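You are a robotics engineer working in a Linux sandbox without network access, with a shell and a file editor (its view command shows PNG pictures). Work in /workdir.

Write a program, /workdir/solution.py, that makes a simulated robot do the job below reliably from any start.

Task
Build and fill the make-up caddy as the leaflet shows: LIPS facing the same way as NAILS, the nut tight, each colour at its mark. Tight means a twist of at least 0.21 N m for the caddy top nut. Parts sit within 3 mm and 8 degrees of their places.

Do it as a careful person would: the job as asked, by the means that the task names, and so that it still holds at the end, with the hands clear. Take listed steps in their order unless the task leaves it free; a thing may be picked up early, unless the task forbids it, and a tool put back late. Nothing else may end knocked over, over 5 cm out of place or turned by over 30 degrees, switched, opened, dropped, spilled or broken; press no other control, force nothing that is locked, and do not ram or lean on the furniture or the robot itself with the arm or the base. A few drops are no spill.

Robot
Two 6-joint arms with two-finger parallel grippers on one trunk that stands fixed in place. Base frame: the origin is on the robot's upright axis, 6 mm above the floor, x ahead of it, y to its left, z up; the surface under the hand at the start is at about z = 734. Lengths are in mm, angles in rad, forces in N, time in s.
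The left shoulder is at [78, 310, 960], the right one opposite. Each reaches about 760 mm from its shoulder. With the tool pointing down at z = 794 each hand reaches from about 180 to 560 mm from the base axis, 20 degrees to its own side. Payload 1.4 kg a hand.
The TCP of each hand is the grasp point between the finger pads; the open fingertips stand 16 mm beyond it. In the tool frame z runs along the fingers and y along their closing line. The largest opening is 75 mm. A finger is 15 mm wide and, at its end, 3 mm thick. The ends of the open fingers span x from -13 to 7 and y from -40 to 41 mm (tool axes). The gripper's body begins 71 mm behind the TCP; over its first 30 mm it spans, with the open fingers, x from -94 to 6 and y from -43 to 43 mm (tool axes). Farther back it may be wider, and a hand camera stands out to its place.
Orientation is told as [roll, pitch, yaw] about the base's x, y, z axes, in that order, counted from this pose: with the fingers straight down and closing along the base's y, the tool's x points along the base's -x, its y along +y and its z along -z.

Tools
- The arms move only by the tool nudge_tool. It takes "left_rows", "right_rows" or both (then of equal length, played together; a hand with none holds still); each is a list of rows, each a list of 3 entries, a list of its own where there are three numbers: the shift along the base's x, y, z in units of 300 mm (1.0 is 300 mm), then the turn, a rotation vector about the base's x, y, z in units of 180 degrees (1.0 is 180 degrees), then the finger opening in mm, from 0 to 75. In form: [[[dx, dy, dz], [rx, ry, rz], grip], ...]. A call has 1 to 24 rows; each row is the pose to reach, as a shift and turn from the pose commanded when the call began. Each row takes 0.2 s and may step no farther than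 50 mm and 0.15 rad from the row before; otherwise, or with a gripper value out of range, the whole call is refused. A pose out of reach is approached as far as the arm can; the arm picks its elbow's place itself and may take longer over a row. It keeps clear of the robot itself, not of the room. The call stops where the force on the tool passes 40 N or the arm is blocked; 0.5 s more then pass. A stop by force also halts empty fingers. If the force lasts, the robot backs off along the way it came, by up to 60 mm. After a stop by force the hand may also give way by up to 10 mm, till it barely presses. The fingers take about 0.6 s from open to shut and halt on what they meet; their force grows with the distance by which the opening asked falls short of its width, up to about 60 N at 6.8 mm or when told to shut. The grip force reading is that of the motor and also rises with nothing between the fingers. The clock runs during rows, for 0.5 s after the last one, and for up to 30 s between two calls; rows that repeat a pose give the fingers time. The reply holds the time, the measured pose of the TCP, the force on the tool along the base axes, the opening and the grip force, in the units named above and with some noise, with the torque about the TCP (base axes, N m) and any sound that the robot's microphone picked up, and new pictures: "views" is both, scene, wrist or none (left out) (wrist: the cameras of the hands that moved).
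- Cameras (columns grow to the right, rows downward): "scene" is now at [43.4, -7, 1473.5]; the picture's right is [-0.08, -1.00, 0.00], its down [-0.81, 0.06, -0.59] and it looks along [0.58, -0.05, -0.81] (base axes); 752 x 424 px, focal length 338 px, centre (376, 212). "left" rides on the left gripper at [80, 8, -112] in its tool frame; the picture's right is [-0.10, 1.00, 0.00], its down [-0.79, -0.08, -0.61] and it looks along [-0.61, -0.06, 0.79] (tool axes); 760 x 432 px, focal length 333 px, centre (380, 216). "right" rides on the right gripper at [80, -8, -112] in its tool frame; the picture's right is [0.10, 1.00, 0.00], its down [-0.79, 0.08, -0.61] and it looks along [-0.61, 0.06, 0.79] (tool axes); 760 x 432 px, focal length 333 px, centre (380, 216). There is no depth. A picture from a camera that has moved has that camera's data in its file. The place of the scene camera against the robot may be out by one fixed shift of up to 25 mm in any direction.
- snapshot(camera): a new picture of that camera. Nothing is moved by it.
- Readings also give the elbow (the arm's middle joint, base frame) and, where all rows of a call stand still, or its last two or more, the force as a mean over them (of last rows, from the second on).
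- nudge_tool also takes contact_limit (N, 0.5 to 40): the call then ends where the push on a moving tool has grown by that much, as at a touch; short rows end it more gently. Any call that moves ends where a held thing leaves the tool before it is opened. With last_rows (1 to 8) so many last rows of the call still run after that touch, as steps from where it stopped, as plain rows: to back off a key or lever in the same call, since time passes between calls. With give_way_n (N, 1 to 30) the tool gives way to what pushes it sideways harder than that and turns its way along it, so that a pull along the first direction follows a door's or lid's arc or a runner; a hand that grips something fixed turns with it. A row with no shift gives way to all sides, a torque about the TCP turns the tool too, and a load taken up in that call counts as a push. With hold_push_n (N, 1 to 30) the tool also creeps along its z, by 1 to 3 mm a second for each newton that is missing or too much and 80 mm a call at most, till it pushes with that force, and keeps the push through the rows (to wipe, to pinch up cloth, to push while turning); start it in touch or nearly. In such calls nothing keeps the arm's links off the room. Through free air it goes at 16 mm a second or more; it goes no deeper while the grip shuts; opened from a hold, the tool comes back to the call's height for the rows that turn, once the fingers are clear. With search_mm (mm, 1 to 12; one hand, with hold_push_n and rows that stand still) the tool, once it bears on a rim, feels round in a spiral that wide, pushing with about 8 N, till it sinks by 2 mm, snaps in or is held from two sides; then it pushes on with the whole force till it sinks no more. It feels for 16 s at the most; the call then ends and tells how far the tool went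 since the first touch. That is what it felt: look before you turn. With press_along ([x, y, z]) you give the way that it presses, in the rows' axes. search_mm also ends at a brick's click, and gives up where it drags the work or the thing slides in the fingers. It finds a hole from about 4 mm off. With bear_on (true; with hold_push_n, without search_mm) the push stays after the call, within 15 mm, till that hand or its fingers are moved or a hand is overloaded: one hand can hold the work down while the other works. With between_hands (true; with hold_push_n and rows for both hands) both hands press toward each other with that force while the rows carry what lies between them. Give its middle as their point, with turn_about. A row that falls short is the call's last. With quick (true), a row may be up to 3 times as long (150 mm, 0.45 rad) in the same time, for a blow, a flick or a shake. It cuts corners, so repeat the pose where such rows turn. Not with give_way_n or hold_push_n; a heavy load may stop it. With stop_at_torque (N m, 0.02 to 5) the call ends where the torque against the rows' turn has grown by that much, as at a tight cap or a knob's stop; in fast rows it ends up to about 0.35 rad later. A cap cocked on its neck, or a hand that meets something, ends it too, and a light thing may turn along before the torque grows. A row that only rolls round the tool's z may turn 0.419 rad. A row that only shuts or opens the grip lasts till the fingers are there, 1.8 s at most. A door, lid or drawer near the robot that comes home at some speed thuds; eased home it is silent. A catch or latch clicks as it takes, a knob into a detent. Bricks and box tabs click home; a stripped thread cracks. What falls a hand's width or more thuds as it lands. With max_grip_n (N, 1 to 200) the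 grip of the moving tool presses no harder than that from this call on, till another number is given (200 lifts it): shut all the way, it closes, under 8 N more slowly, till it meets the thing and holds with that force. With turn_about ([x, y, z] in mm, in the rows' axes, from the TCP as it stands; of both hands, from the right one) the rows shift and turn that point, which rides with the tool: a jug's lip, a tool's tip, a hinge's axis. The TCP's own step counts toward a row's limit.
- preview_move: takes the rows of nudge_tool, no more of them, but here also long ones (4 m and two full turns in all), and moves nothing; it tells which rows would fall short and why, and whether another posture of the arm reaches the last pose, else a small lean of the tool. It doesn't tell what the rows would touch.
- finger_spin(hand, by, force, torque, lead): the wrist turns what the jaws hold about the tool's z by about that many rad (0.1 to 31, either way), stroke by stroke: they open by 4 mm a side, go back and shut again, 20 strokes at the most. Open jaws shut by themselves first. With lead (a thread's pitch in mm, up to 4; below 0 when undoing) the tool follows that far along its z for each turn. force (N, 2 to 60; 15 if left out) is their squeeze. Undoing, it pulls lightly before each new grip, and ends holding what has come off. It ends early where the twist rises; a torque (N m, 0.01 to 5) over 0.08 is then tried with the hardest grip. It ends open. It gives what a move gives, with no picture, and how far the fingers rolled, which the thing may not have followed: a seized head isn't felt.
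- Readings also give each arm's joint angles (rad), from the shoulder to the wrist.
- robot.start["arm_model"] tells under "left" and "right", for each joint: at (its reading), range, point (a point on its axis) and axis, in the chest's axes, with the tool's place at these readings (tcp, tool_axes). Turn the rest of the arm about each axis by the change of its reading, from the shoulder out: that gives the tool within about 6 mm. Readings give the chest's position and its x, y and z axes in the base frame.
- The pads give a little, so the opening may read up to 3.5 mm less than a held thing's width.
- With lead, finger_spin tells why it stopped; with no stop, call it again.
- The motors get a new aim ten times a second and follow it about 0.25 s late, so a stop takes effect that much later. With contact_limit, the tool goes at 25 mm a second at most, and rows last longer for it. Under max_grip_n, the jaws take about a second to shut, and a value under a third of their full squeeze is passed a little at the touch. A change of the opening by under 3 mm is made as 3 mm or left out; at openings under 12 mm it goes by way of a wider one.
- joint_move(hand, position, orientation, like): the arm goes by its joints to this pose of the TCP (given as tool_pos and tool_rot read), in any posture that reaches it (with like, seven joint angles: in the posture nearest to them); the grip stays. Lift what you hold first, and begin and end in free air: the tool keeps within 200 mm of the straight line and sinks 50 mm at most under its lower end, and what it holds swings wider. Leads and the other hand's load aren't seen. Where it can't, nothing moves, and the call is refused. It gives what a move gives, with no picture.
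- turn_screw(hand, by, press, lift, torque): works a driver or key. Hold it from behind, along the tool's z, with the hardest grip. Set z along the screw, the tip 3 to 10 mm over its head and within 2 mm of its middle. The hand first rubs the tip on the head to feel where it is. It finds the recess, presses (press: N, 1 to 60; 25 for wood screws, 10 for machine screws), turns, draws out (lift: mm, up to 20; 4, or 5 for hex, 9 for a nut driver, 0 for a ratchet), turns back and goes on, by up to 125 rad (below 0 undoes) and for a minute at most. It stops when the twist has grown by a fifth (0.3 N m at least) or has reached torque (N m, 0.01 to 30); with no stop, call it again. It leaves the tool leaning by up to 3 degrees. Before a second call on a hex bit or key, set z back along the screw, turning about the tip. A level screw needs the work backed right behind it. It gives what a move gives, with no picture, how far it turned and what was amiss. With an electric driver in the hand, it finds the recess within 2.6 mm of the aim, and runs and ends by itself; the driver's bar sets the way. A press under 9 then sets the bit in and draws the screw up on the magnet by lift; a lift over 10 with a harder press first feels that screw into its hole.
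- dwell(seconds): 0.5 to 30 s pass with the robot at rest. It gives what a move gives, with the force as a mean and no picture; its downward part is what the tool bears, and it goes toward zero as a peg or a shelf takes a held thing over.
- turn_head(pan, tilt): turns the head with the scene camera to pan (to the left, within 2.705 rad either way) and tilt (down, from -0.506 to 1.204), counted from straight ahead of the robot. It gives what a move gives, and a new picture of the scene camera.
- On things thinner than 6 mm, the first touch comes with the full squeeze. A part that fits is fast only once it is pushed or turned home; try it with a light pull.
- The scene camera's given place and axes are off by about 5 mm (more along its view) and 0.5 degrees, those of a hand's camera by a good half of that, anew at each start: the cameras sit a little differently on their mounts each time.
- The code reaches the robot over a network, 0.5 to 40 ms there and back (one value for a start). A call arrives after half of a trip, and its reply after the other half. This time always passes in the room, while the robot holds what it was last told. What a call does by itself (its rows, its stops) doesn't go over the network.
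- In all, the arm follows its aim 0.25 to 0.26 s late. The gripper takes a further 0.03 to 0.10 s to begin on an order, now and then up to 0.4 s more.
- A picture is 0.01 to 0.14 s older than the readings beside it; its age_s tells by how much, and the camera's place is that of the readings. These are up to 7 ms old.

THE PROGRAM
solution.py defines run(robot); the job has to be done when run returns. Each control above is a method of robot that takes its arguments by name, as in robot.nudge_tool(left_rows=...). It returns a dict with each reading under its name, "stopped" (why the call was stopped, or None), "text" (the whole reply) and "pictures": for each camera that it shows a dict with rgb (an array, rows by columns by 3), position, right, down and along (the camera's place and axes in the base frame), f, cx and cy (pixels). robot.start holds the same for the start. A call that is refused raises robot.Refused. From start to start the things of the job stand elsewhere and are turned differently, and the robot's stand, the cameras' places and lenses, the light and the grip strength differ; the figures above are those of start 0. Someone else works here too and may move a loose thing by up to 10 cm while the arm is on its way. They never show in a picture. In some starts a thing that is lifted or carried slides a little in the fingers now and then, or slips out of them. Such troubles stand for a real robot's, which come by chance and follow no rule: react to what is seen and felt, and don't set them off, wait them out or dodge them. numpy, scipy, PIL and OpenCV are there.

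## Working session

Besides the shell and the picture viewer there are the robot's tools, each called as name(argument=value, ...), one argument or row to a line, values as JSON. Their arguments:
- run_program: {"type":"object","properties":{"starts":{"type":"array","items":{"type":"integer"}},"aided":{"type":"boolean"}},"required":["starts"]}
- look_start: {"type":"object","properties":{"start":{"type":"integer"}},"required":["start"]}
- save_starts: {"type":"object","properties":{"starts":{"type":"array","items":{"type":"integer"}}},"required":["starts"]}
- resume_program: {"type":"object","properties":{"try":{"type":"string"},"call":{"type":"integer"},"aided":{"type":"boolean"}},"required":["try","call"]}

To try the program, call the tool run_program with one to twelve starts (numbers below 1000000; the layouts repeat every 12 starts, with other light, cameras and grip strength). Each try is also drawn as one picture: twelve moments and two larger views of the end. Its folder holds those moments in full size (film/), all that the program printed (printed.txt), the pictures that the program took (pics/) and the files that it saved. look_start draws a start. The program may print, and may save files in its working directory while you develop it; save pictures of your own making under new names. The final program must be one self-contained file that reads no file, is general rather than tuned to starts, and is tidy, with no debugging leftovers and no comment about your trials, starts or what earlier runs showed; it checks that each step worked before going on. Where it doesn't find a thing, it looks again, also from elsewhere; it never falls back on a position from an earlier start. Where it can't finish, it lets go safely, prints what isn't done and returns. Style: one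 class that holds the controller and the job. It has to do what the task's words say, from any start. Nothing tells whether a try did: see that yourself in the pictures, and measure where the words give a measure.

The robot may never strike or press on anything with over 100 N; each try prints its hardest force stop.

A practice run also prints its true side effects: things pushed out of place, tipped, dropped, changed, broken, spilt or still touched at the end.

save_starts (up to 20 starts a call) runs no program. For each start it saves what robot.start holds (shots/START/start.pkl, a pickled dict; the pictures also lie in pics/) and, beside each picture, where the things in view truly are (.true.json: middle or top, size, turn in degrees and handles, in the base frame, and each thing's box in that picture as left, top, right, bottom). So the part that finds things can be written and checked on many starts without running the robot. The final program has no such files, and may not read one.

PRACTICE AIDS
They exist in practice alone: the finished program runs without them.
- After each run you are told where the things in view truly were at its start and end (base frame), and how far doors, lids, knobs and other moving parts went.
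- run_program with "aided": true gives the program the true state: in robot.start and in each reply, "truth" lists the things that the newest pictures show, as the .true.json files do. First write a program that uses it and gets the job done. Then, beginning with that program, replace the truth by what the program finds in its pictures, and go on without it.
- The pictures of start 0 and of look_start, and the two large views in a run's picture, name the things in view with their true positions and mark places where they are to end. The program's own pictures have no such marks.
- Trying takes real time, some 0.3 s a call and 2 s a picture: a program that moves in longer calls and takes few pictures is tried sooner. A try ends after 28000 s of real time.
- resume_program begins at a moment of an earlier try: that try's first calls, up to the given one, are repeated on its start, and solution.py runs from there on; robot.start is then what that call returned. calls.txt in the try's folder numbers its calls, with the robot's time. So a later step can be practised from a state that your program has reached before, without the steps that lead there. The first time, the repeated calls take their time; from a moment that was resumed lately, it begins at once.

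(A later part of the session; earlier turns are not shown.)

```bash
cd /workdir; sed -n 1,290p dev/src/p4.py
```

```text
# ---------------------------------------------------------------- room to move

ROBOT_BOXES = np.array([[-100, 0, 875, 275, 430, 35], [-100, 0, 1200, 220, 200, 350]], float)
AWKWARD = 5.5  # how much dearer than the best pick a way of handling may be before a better one is prepared
TABLE_BOX = np.array([[500, 0, -500, 2000, 2000, 500]], float)


def gather_boxes(groups):
    """Joins groups (pose, boxes [centre, half size] in its frame) for box_distance."""
    axes, centres, halves = [], [], []
    for pose, boxes in groups:
        axes += [pose[:3, :3]] * len(boxes)
        centres.append(boxes[:, :3] + pose[:3, 3] @ pose[:3, :3])
        halves.append(boxes[:, 3:])
    return np.array(axes), np.vstack(centres), np.vstack(halves)


def box_distance(boxes, pose, balls, enough=40.0):
    """The least distance between boxes and balls in the frame of pose; below 0 they overlap."""
    axes, centres, halves = boxes
    points = apply(pose, balls[:, :3])
    middle = points.mean(0)
    extent = (norm(points - middle, axis=1) + balls[:, 3]).max()
    near = (np.abs(middle @ axes - centres) - halves).max(1) < extent + enough
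    if not near.any():
        return enough
    out = np.abs(axes[near].transpose(0, 2, 1) @ points.T - centres[near, :, None]) - halves[near, :, None]
    distance = norm(np.maximum(out, 0), axis=1) + np.minimum(out.max(1), 0) - balls[:, 3]
    return min(enough, float(distance.min()))


def fences(tray, side):
    """Boxes that stand for whatever is behind a tray and on its outer side."""
    axes = shift(*tray[:3, 3]) @ turn(Z, wrap(yaw_of(tray), QUARTER))
    return axes, np.array([[310, 0, 150, 100, 300, 150], [0, 250 * side, 58, 135, 100, 58]], float)


def shape_balls(shape):
    return np.c_[shape.coarse.points, shape.coarse.bevel]


class CaddyBuilder:
    """Holds what is known of the room and the robot, drives the arms and does the job."""

    def __init__(self, robot):
        self.robot = robot
        self.frames, self.covariance = [], np.zeros((0, 0))
        self.table = self.add_frame("table", None, shift(z=738), [0, 0, 10, 0, 0, 0])
        self.scene = self.add_frame("scene", None, IDENTITY, np.zeros(6))
        self.arms = [self.add_arm(name) for name in SIDES]
        self.things, self.fences, self.steps = [], [], []
        self.base, = self.add_things("base", base_shape(), ["wood"])
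        self.trays = self.add_things("tray", tray_shape(), ["tray"] * 2)
        self.tier, = self.add_things("tier", tier_shape(), ["wood"])
        self.dividers = self.add_things("divider", divider_shape(), ["wood"] * 4)
        self.nut, = self.add_things("nut", nut_shape(), ["brass"])
        self.varnishes = self.add_things("varnish", varnish_shape(), VARNISH_POCKETS)
        self.lipsticks = self.add_things("lipstick", lipstick_shape(), ["lipstick"] * 6)

    # ------------------------------------------------------------ the estimate

    def add_frame(self, name, parent, pose, sigma, **more):
        """A pose against a parent frame, whose error is a part of the filter's state."""
        count = len(self.covariance)
        self.covariance = block_diag(self.covariance, spread(sigma)) if count else spread(sigma)
        self.frames.append(Record(index=slice(count, count + 6), name=name, parent=parent, pose=pose,
                                  arm=None, **more))
        return self.frames[-1]

    def add_arm(self, name):
        side, start = SIDES[name], self.robot.start
        q, count = read_joints(start, name), len(self.covariance)
        self.covariance = block_diag(self.covariance, spread(JOINT_ERROR))
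        arm = Record(index=slice(count, count + 6), name=name, side=side, q=q, command=q, offsets=np.zeros(6),
                     droop=np.zeros(6), gap=start[name + "_finger_gap"], opening=75.0, held=None, grasp=None,
                     busy=True, rest=side * max(0.0, -q[0]))
        arm.shoulder = self.add_frame("shoulder", None, shoulder_pose(side) @ turn(Y, -0.013),
                                      [9, 3, 2, 0.002, 0.006, 0.001])
        arm.tool = self.add_frame("tool", arm.shoulder, IDENTITY, np.zeros(6))
        arm.tool.arm = arm
        mount = inverse(shoulder_pose(side) @ arm_chain(side, q)[0]) @ camera_pose(start["pictures"][name])
        arm.camera = self.add_frame(name, arm.tool, mount, [2, 2, 3, 0.003, 0.003, 0.003])
        return arm

    def add_things(self, kind, shape, colours):
        things = [self.add_frame(f"{colour} {kind}" if len(set(colours)) > 1 else kind, self.table, IDENTITY,
                                 np.zeros(6), kind=kind, shape=shape, colour=colour, fit=None, found=False,
                                 known=False, sightings=0, area=None, tints=[], ends=math.inf)
                  for colour in colours]
        self.things += things
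        return things

    def true_joints(self, arm):
        return arm.q + arm.offsets + arm_sag(arm.side, arm.q) + JOINT_PLAY * np.tanh((arm.q - arm.command) / 0.003)

    def pose(self, frame):
        """Where a frame is thought to be, in the robot's base frame."""
        if frame is None:
            return IDENTITY
        link = arm_chain(frame.arm.side, self.true_joints(frame.arm))[0] if frame.arm else IDENTITY
        return self.pose(frame.parent) @ link @ frame.pose

    def place_of(self, frame):
        return self.pose(frame)[:3, 3]

    def relative(self, origin, frame):
        return inverse(self.pose(origin)) @ self.pose(frame)

    def on_table(self, pose):
        return shift(*pose[:2, 3], self.place_of(self.table)[Z]) @ turn(Z, yaw_of(pose))

    def riders(self, thing):
        """A thing and all that sits on it."""
        return [thing] + [rider for other in self.things if other.parent is thing for rider in self.riders(other)]

    def placed(self, thing):
        """Whether a thing has been found, and so has what it sits on."""
        return thing.found and (thing.parent not in self.things or self.placed(thing.parent))

    def sensitivity(self, origin, frame):
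        """How the state's errors move a frame against another, as a twist in its own axes."""
        slope = np.zeros((6, len(self.covariance)))
        for link, sign in ((frame, 1), (origin, -1)):
            while link is not None:
                slope[:, link.index] += sign * adjoint(self.pose(link))
                if link.arm:
                    jacobian = arm_jacobian(link.arm.side, self.true_joints(link.arm))
                    slope[:, link.arm.index] += sign * adjoint(self.pose(link.parent)) @ jacobian
                link = link.parent
        return adjoint(inverse(self.pose(frame))) @ slope

    def put(self, frame, parent, pose, covariance):
        """Starts a frame's estimate afresh at a pose in the base frame."""
        frame.parent, frame.pose = parent, inverse(self.pose(parent)) @ pose
        self.forget(frame, covariance)

    def rehang(self, frame, parent):
        """Ties a frame to another parent, keeping what is known of it."""
        change = np.eye(len(self.covariance))
        change[frame.index] = self.sensitivity(parent, frame)
        frame.parent, frame.pose = parent, self.relative(parent, frame)
        self.covariance = change @ self.covariance @ change.T

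    def forget(self, part, covariance):
        self.covariance[part.index] = self.covariance[:, part.index] = 0
        self.loosen(part, covariance)

    def loosen(self, part, covariance):
        self.covariance[part.index, part.index] += covariance

    def read(self, reply, moved=None):
        for arm in self.arms:
            if arm.name + "_joint angles" in reply:
                q = read_joints(reply, arm.name)
                travel = np.abs(q - arm.q).max()
                arm.q, arm.gap = q, reply[arm.name + "_finger_gap"]
                if travel > 0.004 or arm is moved:
                    self.loosen(arm, travel * spread(JOINT_ERROR / 25))
                    self.loosen(arm.shoulder, travel * spread([0.3, 0.3, 0.3, 0, 0, 0]))
                    arm.tool.pose = IDENTITY
                    root = adjoint(inverse(arm_chain(arm.side, q)[0])) @ arm_jacobian(arm.side, q) * JOINT_WOBBLE
                    self.forget(arm.tool, root @ root.T + spread([0.25] * 3 + [0.001] * 3))

    # ------------------------------------------------------------ looking

    def blockers(self, view, without):
        into = inverse(self.pose(view.camera))
        return [(into @ self.pose(thing), thing.shape) for thing in self.things
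                if self.placed(thing) and thing is not without]

    def expect(self, view, frame, shape):
        """A frame's pose before a camera, the covariance of that pose, and how it depends on the state."""
        pose, slope = self.relative(view.camera, frame), self.sensitivity(view.camera, frame)
        floor = np.repeat([0.1, 0.15 / shape.size], 3)
        if frame in self.dividers and edge_on(pose):
            floor += [3, 0, 3, 0, 0.08, 0]
        return pose, slope @ self.covariance @ slope.T + spread(floor, shift(*shape.centre)), slope

    def allow_for_slip(self, view, arm):
        """Loosens the estimate of a held thing if the view fits clearly better with a slip in the fingers."""
        thing = arm.held
        (expected, prior, _), blockers = self.expect(view, thing, thing.shape), self.blockers(view, thing)
        if edge_on(expected) if thing in self.dividers else view.camera is not arm.camera:
            return
        slip = spread([4.5, 0.2, 4.5, 0.005, 0.17, 0.005], arm.grasp.pose)
        slip += spread([0, 0, 0, 0, 0, 0.3 * (thing in self.varnishes)])
        calm, moved = (fit_shape(view, thing.shape, thing.colour, expected, covariance, blockers)
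                       for covariance in (prior, prior + slip))
        if calm and moved and moved.quality > GOOD_FIT and moved.edges > calm.edges + 0.1:
            self.loosen(thing, slip)

    def measure(self, view, frame, shape, colour, blockers, start=None):
        """Fits a frame's shape where it is expected, and corrects the estimate by a good fit."""
        expected, prior, slope = self.expect(view, frame, shape)
        if start is None:
            fit = fit_shape(view, shape, colour, expected, prior, blockers)
        else:
            fit = refine(view, shape, colour, expected, prior, start, blockers)
        if fit and frame is self.base:
            matches = [spot_match(view, shape, fit.pose @ turn(Z, k * QUARTER), blockers) for k in range(4)]
            fit.quality *= max(matches) < 0.8 or matches[0] > 0.3 or not matches[0]
        if fit and fit.quality > GOOD_FIT:
            stiffness = np.linalg.inv(prior)
            gain = self.covariance @ slope.T @ stiffness
            self.covariance -= gain @ (prior - np.linalg.inv(stiffness + fit.information)) @ gain.T
            self.covariance = (self.covariance + self.covariance.T) / 2
            step = gain @ fit.twist
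            for part in self.frames:
                part.pose = part.pose @ from_twist(step[part.index])
            for arm in self.arms:
                arm.offsets = arm.offsets + step[arm.index]
        return fit

    def sees(self, view, thing, start=None):
        """Measures a thing in a view and tells whether it is there."""
        blockers = self.blockers(view, thing)
        gleaming = thing in self.lipsticks and thing.parent is self.tier
        thing.fit = self.measure(view, thing, thing.shape, None if gleaming else thing.colour, blockers, start)
        if not self.in_sight(thing):
            return False
        thing.sightings += thing.fit.quality > SURE_FIT and thing.fit.share > 0.4
        index, weight = visible_skin(view, thing.shape, thing.fit.pose, blockers)
        sides = view.soft[index][(weight > 0.1) & (np.abs(thing.shape.skin[:, 5]) < 0.5)]
        if len(sides) > 2:
            thing.tints.append(np.median(sides, axis=0) / view.white)
        return True

    @staticmethod
    def in_sight(thing):
        return bool(thing.fit and thing.fit.quality > GOOD_FIT)

    def should_show(self, view, thing):
        """Whether a view had to show a loose thing well."""
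        return (thing.parent is self.table and thing.fit and (thing.fit.share > 0.5 or thing.fit.length > 500)
                and unit(self.place_of(view.camera) - self.place_of(thing))[Z] > GRAZING)

    def picture(self, arm=None):
        camera = arm.camera if arm else self.scene
        view = make_view(self.robot.snapshot(camera=camera.name)["pictures"][camera.name])
        view.camera = camera
        for each in self.arms:
            cover_hand(view, self.relative(camera, each.tool), each.gap)
            if each is not arm:
                cover_balls(view, inverse(self.pose(camera)), self.arm_balls(each)[1 if arm else 0:])
        return view

    def support(self, thing, points):
        """The height over the table of what a thing would rest on at these points."""
        if thing.parent is self.base:
            return np.full(len(points), TIER_SEAT)
        height = np.zeros(len(points))
        floor = RAIL_TOP if thing is self.tier else TRAY_FLOOR
        tops = [(tray, floor) for tray in self.trays] + [(self.base, BASE_TOP)]
        for below, top in tops + [(self.tier, TIER_SEAT + TIER_TOP)] * (self.tier.parent is self.base):
            if below.found and thing.kind not in ("base", "tray"):
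                local = apply(inverse(self.pose(below)), points)
                height[(np.abs(local[:, :2]) < below.shape.boxes[:, 3:5].max(0)).all(1)] = top
        return height

    def candidates(self, view, thing, rest, near, radius, depth):
        """Poses of a thing, resting as in rest, that put its middle on a pixel of its colour."""
        shape, camera, table = thing.shape, self.pose(view.camera), self.place_of(self.table)[Z]
        rows, columns = np.nonzero(colour_map(view, thing.colour) > 0.6)
        rays = pixel_rays(view, rows, columns) @ camera[:3, :3].T
        centre = apply(rest, shape.centre)
        cell, places = shape.size / 16, []
        for height in (0.0, TRAY_FLOOR, RAIL_TOP, BASE_TOP, TIER_SEAT, TIER_SEAT + TIER_TOP):
            distance = (table + height + centre[Z] - camera[Z, 3]) / np.minimum(rays[:, Z], -1e-3)
            points = camera[:3, 3] + rays * distance[:, None]
            points = points[(distance < depth[rows, columns]) & (norm(points[:, :2] - near[:2], axis=1) < radius)
                            & (unit(rays)[:, Z] < -GRAZING) & (self.support(thing, points) == height)]
            places.append(level(np.unique(np.rint(points[:, :2] / cell), axis=0) * cell, table + height))
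        period = 2 * math.pi / (shape.turns if abs(rest[Z, Z]) > 0.9 else 1)
        turns = [turn(Z, yaw) @ shift(*-centre[:2]) @ rest for yaw in np.arange(0, period - 0.01, 10 * DEG)]
        places = np.vstack(places)
        poses = np.tile(turns, (len(places), 1, 1))
        poses[:, :3, 3] += places.repeat(len(turns), 0)
        return poses

    def leeway(self, thing):
        """How far a thing's height and lean may differ from those of a plain rest; more once the work has begun."""
        if self.steps:
            return {"tier": (14, 0.22), "base": (8, 0.045), "nut": (4, 0.025)}.get(thing.kind, (8, 0.2))
        return {"tier": (10, 0.15), "base": (8, 0.015), "tray": (3, 0.015)}.get(thing.kind, (2, 0.025))

    def best_match(self, view, thing, area, others):
        """The best fit of a thing within an area that keeps out of the boxes of others and off its twins."""
        shape, camera, (near, radius) = thing.shape, self.pose(view.camera), area
        into, blockers = inverse(camera), self.blockers(view, thing)
```

```bash
cd /workdir; sed -n 291,600p dev/src/p4.py; cat dev/src/p5.py
```

```text
        depth = depth_map(view, blockers)
        core = np.r_[shape.centre, 0][None] if shape.spots or self.steps else shape_balls(shape)
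        load = [(self.relative(thing, rider), rider.shape) for rider in self.riders(thing)[1:]]
        twins = [apply(self.pose(twin), shape.centre) for twin in self.things
                 if twin.found and twin.kind == thing.kind and twin is not thing]
        rise, lean = self.leeway(thing)
        scale = max(2.0, shape.size * view.f / norm(near - camera[:3, 3]) / 28)
        matches = []
        for attitude in attitudes(thing.kind) if self.steps else [IDENTITY]:
            poses = self.candidates(view, thing, resting(shape, attitude), near, radius, depth)
            if len(poses):
                poses = poses[np.argsort(-rate_poses(view, shape, thing.colour, into @ poses, scale, depth))[:1500]]
            for _ in range(8 if shape.size > 150 else 5):
                if not len(poses):
                    break
                pose = poses[0]
                poses = poses[(norm(poses[:, :3, 3] - pose[:3, 3], axis=1) > shape.size / 8)
                              | ((poses[:, :3, :3] * pose[:3, :3]).sum((1, 2)) < 2.8)]
                axes = inverse(pose) @ shift(*apply(pose, shape.centre))
                prior = spread([shape.size / 25 + rise / 2] * 2 + [rise, lean, lean, 0.1], axes)
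                hiding = blockers + [(into @ pose @ at, rider) for at, rider in load]
                fit = fit_shape(view, shape, thing.colour, into @ pose, prior, hiding, depth)
                if (fit and fit.share > 0.3 and box_distance(others, camera @ fit.pose, core) > (-30 if shape.spots else -6)
                        and all(norm(apply(camera @ fit.pose, shape.centre) - twin) > shape.size / 5 for twin in twins)):
                    matches.append(Record(fit=fit, pose=pose, blockers=hiding))
        return max(matches, key=lambda match: match.fit.quality + 0.2 * match.fit.share, default=None)

    def hunt(self, view, thing, bar=SURE_FIT):
        """Searches a view for a thing and takes it into the estimate. A covered base is found by its tier."""
        marker = self.tier if self.tier.parent is thing else thing
        shape, mount = marker.shape, self.relative(thing, marker)
        others = self.obstacles(without=self.riders(thing) + self.trays)
        match = self.best_match(view, marker, thing.area, others)
        thing.fit = match and match.fit
        if not match or match.fit.quality < bar:
            return False
        facing = IDENTITY
        if shape.spots:
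            ahead, back = (spot_match(view, shape, match.fit.pose @ turn(Z, angle), match.blockers)
                           for angle in (0, math.pi))
            habit = 0.6 * math.cos(yaw_of(match.pose) - yaw_of(self.pose(marker))) if thing.known else 0.0
            if max(ahead, back) < 0.55 and abs(ahead - back + habit) < 0.5:
                return False
            facing = turn(Z, math.pi * (ahead - back + habit < 0))
        pose = match.pose @ facing @ inverse(mount)
        pose = self.on_table(pose) if thing is self.base else pose
        axes = inverse(pose) @ shift(*apply(pose, thing.shape.centre))
        rise, lean = (6, 0.03) if thing in self.trays else (0.4, 0.6 / thing.shape.size)
        upset = thing is not self.base or tilt_of(self.pose(view.camera) @ match.fit.pose) > 2 * DEG
        if thing is self.tier or self.steps and upset:
            rise, lean = self.leeway(thing)
        self.put(thing, self.table, pose, spread([60, 60, rise, lean, lean, 0.5], axes))
        thing.sightings, thing.tints, thing.found = 0, [], True
        if self.steps and thing.kind in ("lipstick", "nut"):
            thing.ends = 0.0 if has_fallen(pose) else 15.0
        thing.found = self.sees(view, marker, match.fit.pose @ facing)
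        thing.known |= thing.found
        return thing.found

    def check_ends(self, view, thing):
        """Turns the estimate of a part end over end once the views so far speak for that."""
        flip, blockers = turn_about(thing.shape.centre, [math.pi, 0, 0]), self.blockers(view, thing)
        kept, flipped = (end_evidence(view, thing, thing.fit.pose @ way, blockers) for way in (IDENTITY, flip))
        thing.ends += kept - flipped
        if thing.ends < 0:
            thing.ends, thing.sightings = -thing.ends, 1
            self.put(thing, self.table, self.pose(thing) @ flip,
                     spread([4, 4, 4, 0.06, 0.06, 0.02], shift(*thing.shape.centre)))

    def observe(self, view):
        """Measures all that a hand's camera shows, and searches the view for what is missing."""
        arm, shown = view.camera.parent.arm, []
        self.loosen(self.tier, spread([0, 0, 0, 0, 0, 0.03 * (self.tier.parent is self.base)]))
        for thing in self.things:
            thing.fit = None
            if self.placed(thing) and thing.kind != "tray":
                line = outline(view, thing.shape, self.relative(view.camera, thing), self.blockers(view, thing))
                if line.share > 0.3 or line.length > 250:
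                    shown.append((line.length, thing))
        shown = [thing for _, thing in sorted(shown, key=lambda entry: -entry[0])]
        for each in self.arms:
            if each.held:
                self.allow_for_slip(view, each)
        missed = [thing for thing in shown if not self.sees(view, thing)]
        if missed and all(thing in missed for thing in shown if thing is not arm.held):
            self.loosen(arm.tool, 9 * self.covariance[arm.tool.index, arm.tool.index])
        for thing in missed:
            if self.should_show(view, thing):
                self.loosen(thing, spread([2, 2, 0.2, 0.005, 0.005, 3 / thing.shape.size]))
            if not self.sees(view, thing) and self.should_show(view, thing):
                if thing.sightings < 2 and thing is not self.base:
                    thing.found = thing.known = False
                elif (thing.fit.quality < 0.4 and thing.fit.edges < 0.52
                      and not (self.tier.parent is thing and self.in_sight(self.tier))):
                    thing.found, thing.area = False, (self.place_of(thing), 170)
        for bar in (0.82, SURE_FIT):
            absent = []
            for thing in self.things:
                hopeful = bar > SURE_FIT or self.in_sight(thing) or not thing.fit
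                if thing.area and not thing.found and hopeful and thing.name not in absent:
                    absent += [] if self.hunt(view, thing, bar) else [thing.name]
        for thing in self.things:
            if thing.ends < 60 and thing.found and thing.parent is self.table and self.in_sight(thing):
                self.check_ends(view, thing)

    def look(self, arm):
        self.observe(self.picture(arm))

    def calibrate_camera(self, arm):
        """Finds the hand camera's true place on the hand from the outline of the fingers."""
        for gap in (75, 30, 52):
            self.grip(arm, gap)
            view = self.picture(arm)
            view.covered[3:-3, 3:-3] = 0
            self.measure(view, arm.tool, finger_shape(arm.gap, arm.camera.pose[Y, 3]), None, [])

    # ------------------------------------------------------------ moving

    def solve(self, arm, pose, margin=0.03):
        """The command that brings the tool truly to a pose, or None."""
        q = arm_joints(arm.side, inverse(arm.shoulder.pose) @ pose)
        if q is None:
            return None
        q = q - arm.offsets + arm.droop
        if (q < JOINT_RANGE[0] + margin).any() or (q > JOINT_RANGE[1] - margin).any():
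            return None
        return q - arm_sag(arm.side, q)

    def tool_at(self, arm, command):
        q = command - arm.droop
        return arm.shoulder.pose @ arm_chain(arm.side, q + arm.offsets + arm_sag(arm.side, q))[0]

    def leaned(self, arm, pose, pivot=None, margin=0.1, most=70):
        """The pose, tipped about pivot toward or away from the shoulder till it is in reach, or None."""
        pivot = pose[:3, 3] if pivot is None else pivot
        axes = shift(*pivot) @ turn(Z, self.heading(arm, pivot))
        local = inverse(axes) @ pose
        for angle in sorted(np.arange(-min(most, 30), most + 1, 1.5), key=abs):
            tipped = axes @ turn(Y, -angle * DEG) @ local
            if self.solve(arm, tipped, margin) is not None:
                return tipped
        return None

    def play(self, arm, commands, **options):
        """Plays one row for each joint command. Tells whether all of them ran."""
        for first in range(0, len(commands), 24):
            batch, start = commands[first:first + 24], arm_chain(arm.side, arm.command)[0]
            poses = [arm_chain(arm.side, q)[0] for q in batch]
            rows = [[((pose[:3, 3] - start[:3, 3]) / 300).tolist(),
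                     (to_twist(pose @ inverse(start))[3:] / math.pi).tolist(), arm.opening] for pose in poses]
            reply = self.robot.nudge_tool(**{arm.name + "_rows": rows}, **options)
            arm.command = batch[-1]
            self.read(reply, arm)
            if reply["stopped"] or any("out of reach" in key for key in reply):
                arm.command = arm.q
                return False
        return True

    def ramp(self, arm, start, end, step):
        """Joint commands from start to end, at most step mm (or as many fifths of a degree) apart."""
        count = 1
        while True:
            commands = np.linspace(start, end, count + 1)
            poses = [arm_chain(arm.side, q)[0] for q in commands]
            twists = np.array([to_twist(inverse(a) @ b) for a, b in zip(poses, poses[1:])])
            worst = max(norm(twists[:, :3], axis=1).max(), 300 * norm(twists[:, 3:], axis=1).max()) / step
            if worst <= 1:
                return list(commands[1:])
            count = max(count + 1, int(count * worst))

    def grip(self, arm, opening):
        arm.opening = float(min(opening, 75))
        self.play(arm, [arm.command] * 3)

    def obstacles(self, arm=None, without=(), extra=()):
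        """Boxes round all that is known; for an arm, round the other arm too."""
        groups = [(IDENTITY, ROBOT_BOXES), (self.pose(self.table), TABLE_BOX), *self.fences, *extra]
        groups += [(self.pose(thing), thing.shape.boxes) for thing in self.things
                   if thing.known and not thing.parent.arm and thing not in without]
        if arm:
            balls = self.arm_balls(self.other(arm))
            groups.append((IDENTITY, np.c_[balls, balls[:, 3], balls[:, 3]]))
        return gather_boxes(groups)

    def other(self, arm):
        return self.arms[arm is self.arms[0]]

    def arm_balls(self, arm):
        """A whole arm, roughly, as balls in the base frame."""
        tool, joints, _ = arm_chain(arm.side, self.true_joints(arm))
        hand = np.array([[0, 0, -10, 42], [-42, 0, -75, 62], [-44, 0, -130, 48], [75, 0, -125, 36]])
        links = np.vstack([np.linspace(a, b, 6) for a, b in zip(joints[1:3], joints[2:4])] + [joints[4]])
        points = apply(arm.shoulder.pose, np.vstack([apply(tool, hand[:, :3]), links]))
        return np.c_[points, np.r_[hand[:, 3], np.full(len(links), 48)]]

    def load_balls(self, arm):
        balls = hand_balls(arm.side, round(max(arm.gap, arm.opening)))
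        if arm.held:
            load = shape_balls(arm.held.shape)
            balls = np.vstack([balls, np.c_[apply(arm.held.pose, load[:, :3]), load[:, 3]]])
        return balls

    def travel(self, arm, pose, step=40.0):
        """Goes to a pose by the lowest way that keeps clear of everything."""
        boxes, balls = self.obstacles(arm), self.load_balls(arm)
        start, (goal,) = self.tool_at(arm, arm.command), self.commands_for(arm, [pose])
        ends = [(end[:3, 3], box_distance(boxes, end, balls) - 2) for end in (start, pose)]
        low, best = min(start[Z, 3], pose[Z, 3]), None
        for height in low + np.array([0, 40, 80, 120, 160, 210, 270]):
            vias = [self.leaned(arm, shift(z=height - end[Z, 3]) @ end) for end in (start, pose)
                    if height > end[Z, 3] + 5]
            corners = [arm.command] + [self.solve(arm, via) for via in vias if via is not None] + [goal]
            lack = 0.0
            for a, b in zip(corners, corners[1:]):
                for q in self.ramp(arm, a, b, 20):
                    at = self.tool_at(arm, q)
                    wanted = min([25.0] + [room + 0.1 * norm(at[:2, 3] - place[:2]) for place, room in ends])
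                    lack = max(lack, wanted - box_distance(boxes, at, balls))
            if best is None or lack < best[0] - 1:
                best = lack, corners
            if lack < 1:
                break
        commands = []
        for a, b in zip(best[1], best[1][1:]):
            commands += self.ramp(arm, a, b, step) + [b]
        return self.play(arm, commands)

    def heading(self, arm, point):
        x, y, _ = point - arm.shoulder.pose[:3, 3]
        return math.atan2(y, x)

    def park(self, arm):
        """Folds an arm up, its camera toward the base. It stays over the table, where the room is known."""
        target = self.place_of(self.base) + 60 * UP
        outward = min(arm.side * arm.rest, arm.side * self.heading(arm, target) + 1.25)
        wrists = product(np.linspace(0.9, 1.4, 4), np.linspace(0.9, 2.24, 9), np.linspace(-1.8, 1.8, 13))
        poses = [self.tool_at(arm, np.r_[-outward, FOLDED, wrist]) for wrist in wrists]
        sights = np.array([unit(apply(inverse(pose @ arm.camera.pose), target)) for pose in poses])
        self.travel(arm, poses[np.argmax(sights @ PAST_FINGERS - 0.06 * np.array(poses)[:, Z, Z])])

    def engage(self, arm):
        """Clears the work area of the other arm."""
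        if self.other(arm).busy:
            self.park(self.other(arm))
        arm.busy, self.other(arm).busy = True, False

    def point_at(self, arm, point, distance, yaw=0.0, tilt=0.0):
        """Puts a point into the free part of a hand's view (yaw counts from the arm's heading), if it can."""
        pose = pointing(point, self.heading(arm, point) + yaw, tilt) @ shift(0.4 * distance - 35, 0, -distance)
        pose = self.leaned(arm, pose, point)
        if pose is not None and box_distance(self.obstacles(arm), pose, self.load_balls(arm)) > 25:
            return self.travel(arm, pose)
        return False

    # ------------------------------------------------------------ finding

    def survey_table(self):
        """Raises the hands out of the scene camera's view, and finds the base and the trays with it."""
        large = [self.base] + self.trays
        for thing in large:
            thing.area = np.array([500.0, 0, 740]), 700
        for arm in self.arms:
            self.play(arm, self.ramp(arm, arm.command, np.r_[-arm.side * arm.rest, RAISED], 45))
        for pan, tilt in ((0, 1.0), (-0.3, 0.95), (0.3, 0.95), (0, 0.8), (0, 1.15)):
            picture = self.robot.turn_head(pan=pan, tilt=tilt)["pictures"]["scene"]
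            self.put(self.scene, None, camera_pose(picture), spread([12, 12, 14, 0.01, 0.01, 0.01]))
            view = self.picture()
            for thing in sorted(large, key=lambda thing: not thing.found):
                if not (thing.found and self.sees(view, thing)):
                    self.hunt(view, thing, 0.74)
            self.trays.sort(key=lambda tray: -self.place_of(tray)[Y])
            if all(thing.found for thing in large):
                return
        raise RuntimeError("the base or a tray was not found")

    @staticmethod
    def is_certain(thing):
        """Whether a thing was seen well twice, and which of its ends is which."""
        return thing.found and thing.sightings >= 2 and thing.ends > 12

    def search(self, arm, things):
        """Looks round the things' area, and then farther afield, till each is certain."""
        views = [(0, 0, 220, 0), (0, 0, 200, 45), (0, 0, 200, -45), (-70, 0, 170, 25), (-70, 0, 170, -25),
                 (70, 0, 170, 25), (70, 0, 170, -25), (0, 0, 170, 80), (0, 0, 170, -80), (0, 110, 220, 10),
                 (0, -110, 220, -10), (-140, 0, 220, 0), (0, 0, 260, 30), (0, 0, 260, -30)]
        self.engage(arm)
        if not arm.held:
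            self.grip(arm, 75)
        for count, (x, y, distance, yaw) in enumerate(views):
            wanted = [thing for thing in things if not self.is_certain(thing)]
            if not wanted:
                break
            for thing in wanted:
                thing.area = thing.area[0], min(thing.area[1] + 25 * (count > 2), 330)
            middle = self.place_of(things[0]) if len(things) == 1 and things[0].found else wanted[0].area[0]
            point = np.r_[middle[:2] + [x, y], self.place_of(self.table)[Z] + 40]
            if self.point_at(arm, point, distance, yaw * DEG):
                self.look(arm)
        return all(thing.found for thing in things)

    def calibrate_arm(self, arm):
        """Learns an arm's errors from looking at the base from several sides."""
        middle = self.place_of(self.base) + BASE_TOP * UP
        self.engage(arm)
        self.point_at(arm, middle, 260)
        self.calibrate_camera(arm)
        good = 0
        for distance, yaw in ((260, 0), (210, 50), (210, -50), (300, 25), (300, -25), (350, 0)):
            if good < 3 and self.point_at(arm, middle, distance, yaw * DEG):
                good += self.sees(self.picture(arm), self.base)
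        if not good:
            raise RuntimeError(f"the {arm.name} hand's camera does not find the base")

    def name_lipsticks(self):
        """Gives each lipstick the colour that suits it best beside the others."""
        tints = np.float32([[np.median(thing.tints or [np.ones(3)], axis=0) for thing in self.lipsticks]])
        seen, typical = cv2.cvtColor(tints, cv2.COLOR_RGB2HSV)[0][:, None], np.array(list(LIPSTICK_TINTS.values()))
        cost = (np.abs(wrap(seen[..., 0] - typical[:, 0], 360)) / 8 + np.abs(seen[..., 1] - typical[:, 1]) / 0.12
                + np.abs(np.log(seen[..., 2] / typical[:, 2])) / 0.35)
        for thing, column in zip(self.lipsticks, linear_sum_assignment(cost)[1]):
            thing.colour = list(LIPSTICK_TINTS)[column]
            thing.name = f"{thing.colour} lipstick"

    def survey(self):
        self.survey_table()
        loads = [self.dividers + [self.tier, self.nut], self.lipsticks + self.varnishes]
        for arm, tray in zip(self.arms, self.trays):
            self.fences.append(fences(self.pose(tray), arm.side))
            arm.rest = arm.side * max(arm.side * arm.rest, arm.side * self.heading(arm, self.place_of(tray)))
        for arm, tray, things in list(zip(self.arms, self.trays, loads))[::-1]:
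            self.calibrate_arm(arm)
            for thing in things:
                thing.area = self.place_of(tray), 200 if thing is self.tier else 160
            if not self.search(arm, things):
                raise RuntimeError("not found: " + ", ".join(thing.name for thing in things if not thing.found))
            self.put(tray, self.table, self.on_table(self.pose(tray)), spread(np.zeros(6)))
        self.name_lipsticks()

    # ------------------------------------------------------------ planning

    def effort(self, arm, pose, boxes, opening):
        """What speaks against a tool pose: joints near their ends, and little room round the hand."""
        q = None if pose is None else self.solve(arm, pose)
        if q is None:
            return math.inf
        room = box_distance(boxes, pose, hand_balls(arm.side, round(opening)), 14)
        strain = np.maximum(0, 1 - np.minimum(q - JOINT_RANGE[0], JOINT_RANGE[1] - q) / 0.4)
        return 3 * strain @ strain + ((14 - room) / 6) ** 2 if room > 1.5 else math.inf

    def grasp_pose(self, arm, thing, exact, margin=0.1):
        """The tool's pose nearest to the exact one of a grasp, and the lean between them."""
        pose = self.leaned(arm, exact, margin=margin, most=9 if thing.kind in ("divider", "tier") else 0)
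        return pose, 0.0 if pose is None else norm(to_twist(inverse(exact) @ pose)[3:])

    def picks(self, thing, at=None, gone=()):
        """The ways to pick a thing up where it is (or at a pose), as (cost, arm, grasp), the best first."""
        boxes, at, ways = self.obstacles(without=[thing, *gone]), self.pose(thing) if at is None else at, []
        own = gather_boxes([(IDENTITY, thing.shape.boxes)])
        options = grasps(thing.kind) + (low_grasps(thing.kind) if has_fallen(at) and thing.kind in LOW_GRIPS else [])
        for arm in self.arms:
            if norm(at[:2, 3] - arm.shoulder.pose[:2, 3]) < 730:
                body = hand_balls(arm.side, 50)
                for grasp in options:
                    pose, lean = self.grasp_pose(arm, thing, at @ grasp.pose)
                    cost = grasp.cost + lean / (2 * DEG) + self.effort(arm, pose, boxes, grasp.opening)
                    if cost < math.inf and box_distance(own, grasp.pose, body[body[:, 3] > 0]) > 5:
                        ways.append((cost, arm, grasp))
        return sorted(ways, key=lambda way: way[0])

    def plan(self, picks, goals, boxes, entering=None):
        """The cheapest pick that can also be set down at one of the goals, or led into it as a kind of part."""
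        best = Record(cost=math.inf)
        for cost, arm, grasp in picks:
            if cost >= best.cost:
                break
            for number, goal in enumerate(goals):
                total = cost + self.effort(arm, goal @ grasp.pose, boxes, grasp.width + 8)
                if total < best.cost and entering:
                    total += self.corners(arm, entering, goal, grasp.pose, grasp.width, boxes)[0][0]
                if total < best.cost and self.solve(arm, shift(z=35) @ goal @ grasp.pose, 0.1) is not None:
                    best = Record(cost=total, arm=arm, grasp=grasp, goal=number)
        return best

    def corners(self, arm, kind, goal, hold, width, boxes):
        """The corners of a seat that a part can be led into, as (cost, signs), the handiest first."""
        depth, ways = ENTRIES[kind][0], [(20.0, (0, 0))]
        for signs in product((1, -1), repeat=2) if any(ENTRIES[kind][1]) else [(0, 0)]:
            cost = sum(self.effort(arm, goal @ entry_pose(kind, signs, height, back, 1) @ hold, boxes, width)
                       for height, back in ((depth - 6, 0), (depth + 32, 1)))
            ways.append((cost / 4 + 6 * (kind == "divider" and signs[X] < 0), signs))
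        ways = sorted(way for way in ways if way[0] < math.inf)
        return ways[:-1] or ways

    def list_steps(self):
        """The leaflet's steps. Seats are the equally good poses of a part on its holder."""
        def step(thing, holder, seat):
            seats = [seat @ turn(Z, 2 * math.pi * k / thing.shape.turns) for k in range(thing.shape.turns)]
            return Record(thing=thing, holder=holder, seats=[seat] if thing is self.tier else seats, done=False)

        named = {thing.name: thing for thing in self.things}
        self.dividers.sort(key=lambda thing: self.place_of(thing)[X])
        return ([step(thing, self.base, turn(Z, k * QUARTER) @ shift(50, 0, SLOT_FLOOR))
                 for k, thing in zip((0, 2, 1, 3), self.dividers)]
                + [step(named[colour + " varnish"], self.base, shift(*at, VARNISH_FLOOR))
                   for colour, at in VARNISH_POCKETS.items()]
                + [step(self.tier, self.base, shift(z=TIER_SEAT)), step(self.nut, self.base, shift(z=NUT_SEAT))]
                + [step(named[colour + " lipstick"], self.tier, shift(*at, LIPSTICK_FLOOR))
                   for colour, at in LIPSTICK_POCKETS.items()])

    def work_route(self):
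        """The base's route to a place near both shoulders with room to turn, or None if it is well placed."""
        boxes = self.obstacles(without=self.riders(self.base))
        disc = np.c_[level(ring(141, corners=48), 12), np.zeros(48)]
        left, right = (arm.shoulder.pose[:2, 3] for arm in self.arms)

        def cost(place, margin=11.0):
            room = box_distance(boxes, self.pose(self.table) @ shift(*place), disc)
            return (max(norm(place - left) + 40, norm(place - right)) + 1.2 * max(0, 345 - place[X])
                    + 2 * max(0, 300 - place[X]) + 100 * max(0.0, margin - room))

        here = self.place_of(self.base)[:2]
        for place in sorted(np.array(list(product(range(270, 500, 10), range(-300, 301, 10)))), key=cost):
            if cost(here, 2.0) < cost(place) + 35:
                break
            route = self.drag_route(place)
            if route is not None:
                return route
        return None

    def best_turn(self, steps):
        """The turn of the base that suits these steps best, the first above all."""
        now, riders, options = self.pose(self.base), self.riders(self.base), []
        parts = [step.thing for step in steps]
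        picks = [self.picks(thing, gone=parts[:k]) for k, thing in enumerate(parts)]
        for angle in np.arange(-180, 180, 15) * DEG:
            pose = now @ turn(Z, angle)
            groups = [(pose @ self.relative(self.base, thing), thing.shape.boxes) for thing in riders]
            moved, costs = list(riders), []
            for step, ways in zip(steps, picks):
                holder = pose @ shift(z=TIER_SEAT if step.holder is self.tier else 0)
                moved.append(step.thing)
                boxes = self.obstacles(without=moved, extra=groups)
                way = self.plan(ways, [holder @ seat for seat in step.seats], boxes, step.thing.kind)
                costs.append(min(way.cost - ways[0][0], 9) if ways else 0)
                groups.append((holder @ step.seats[0], step.thing.shape.boxes))
            options.append((sum(costs) + costs[0] + 100 * (costs[0] > AWKWARD) + 1.5 * abs(angle), angle, costs, [w[0][0] if w else 99 for w in picks]))
        self.dbg = min(options, key=lambda option: option[0])
        return min(options, key=lambda option: option[0])[1]
```

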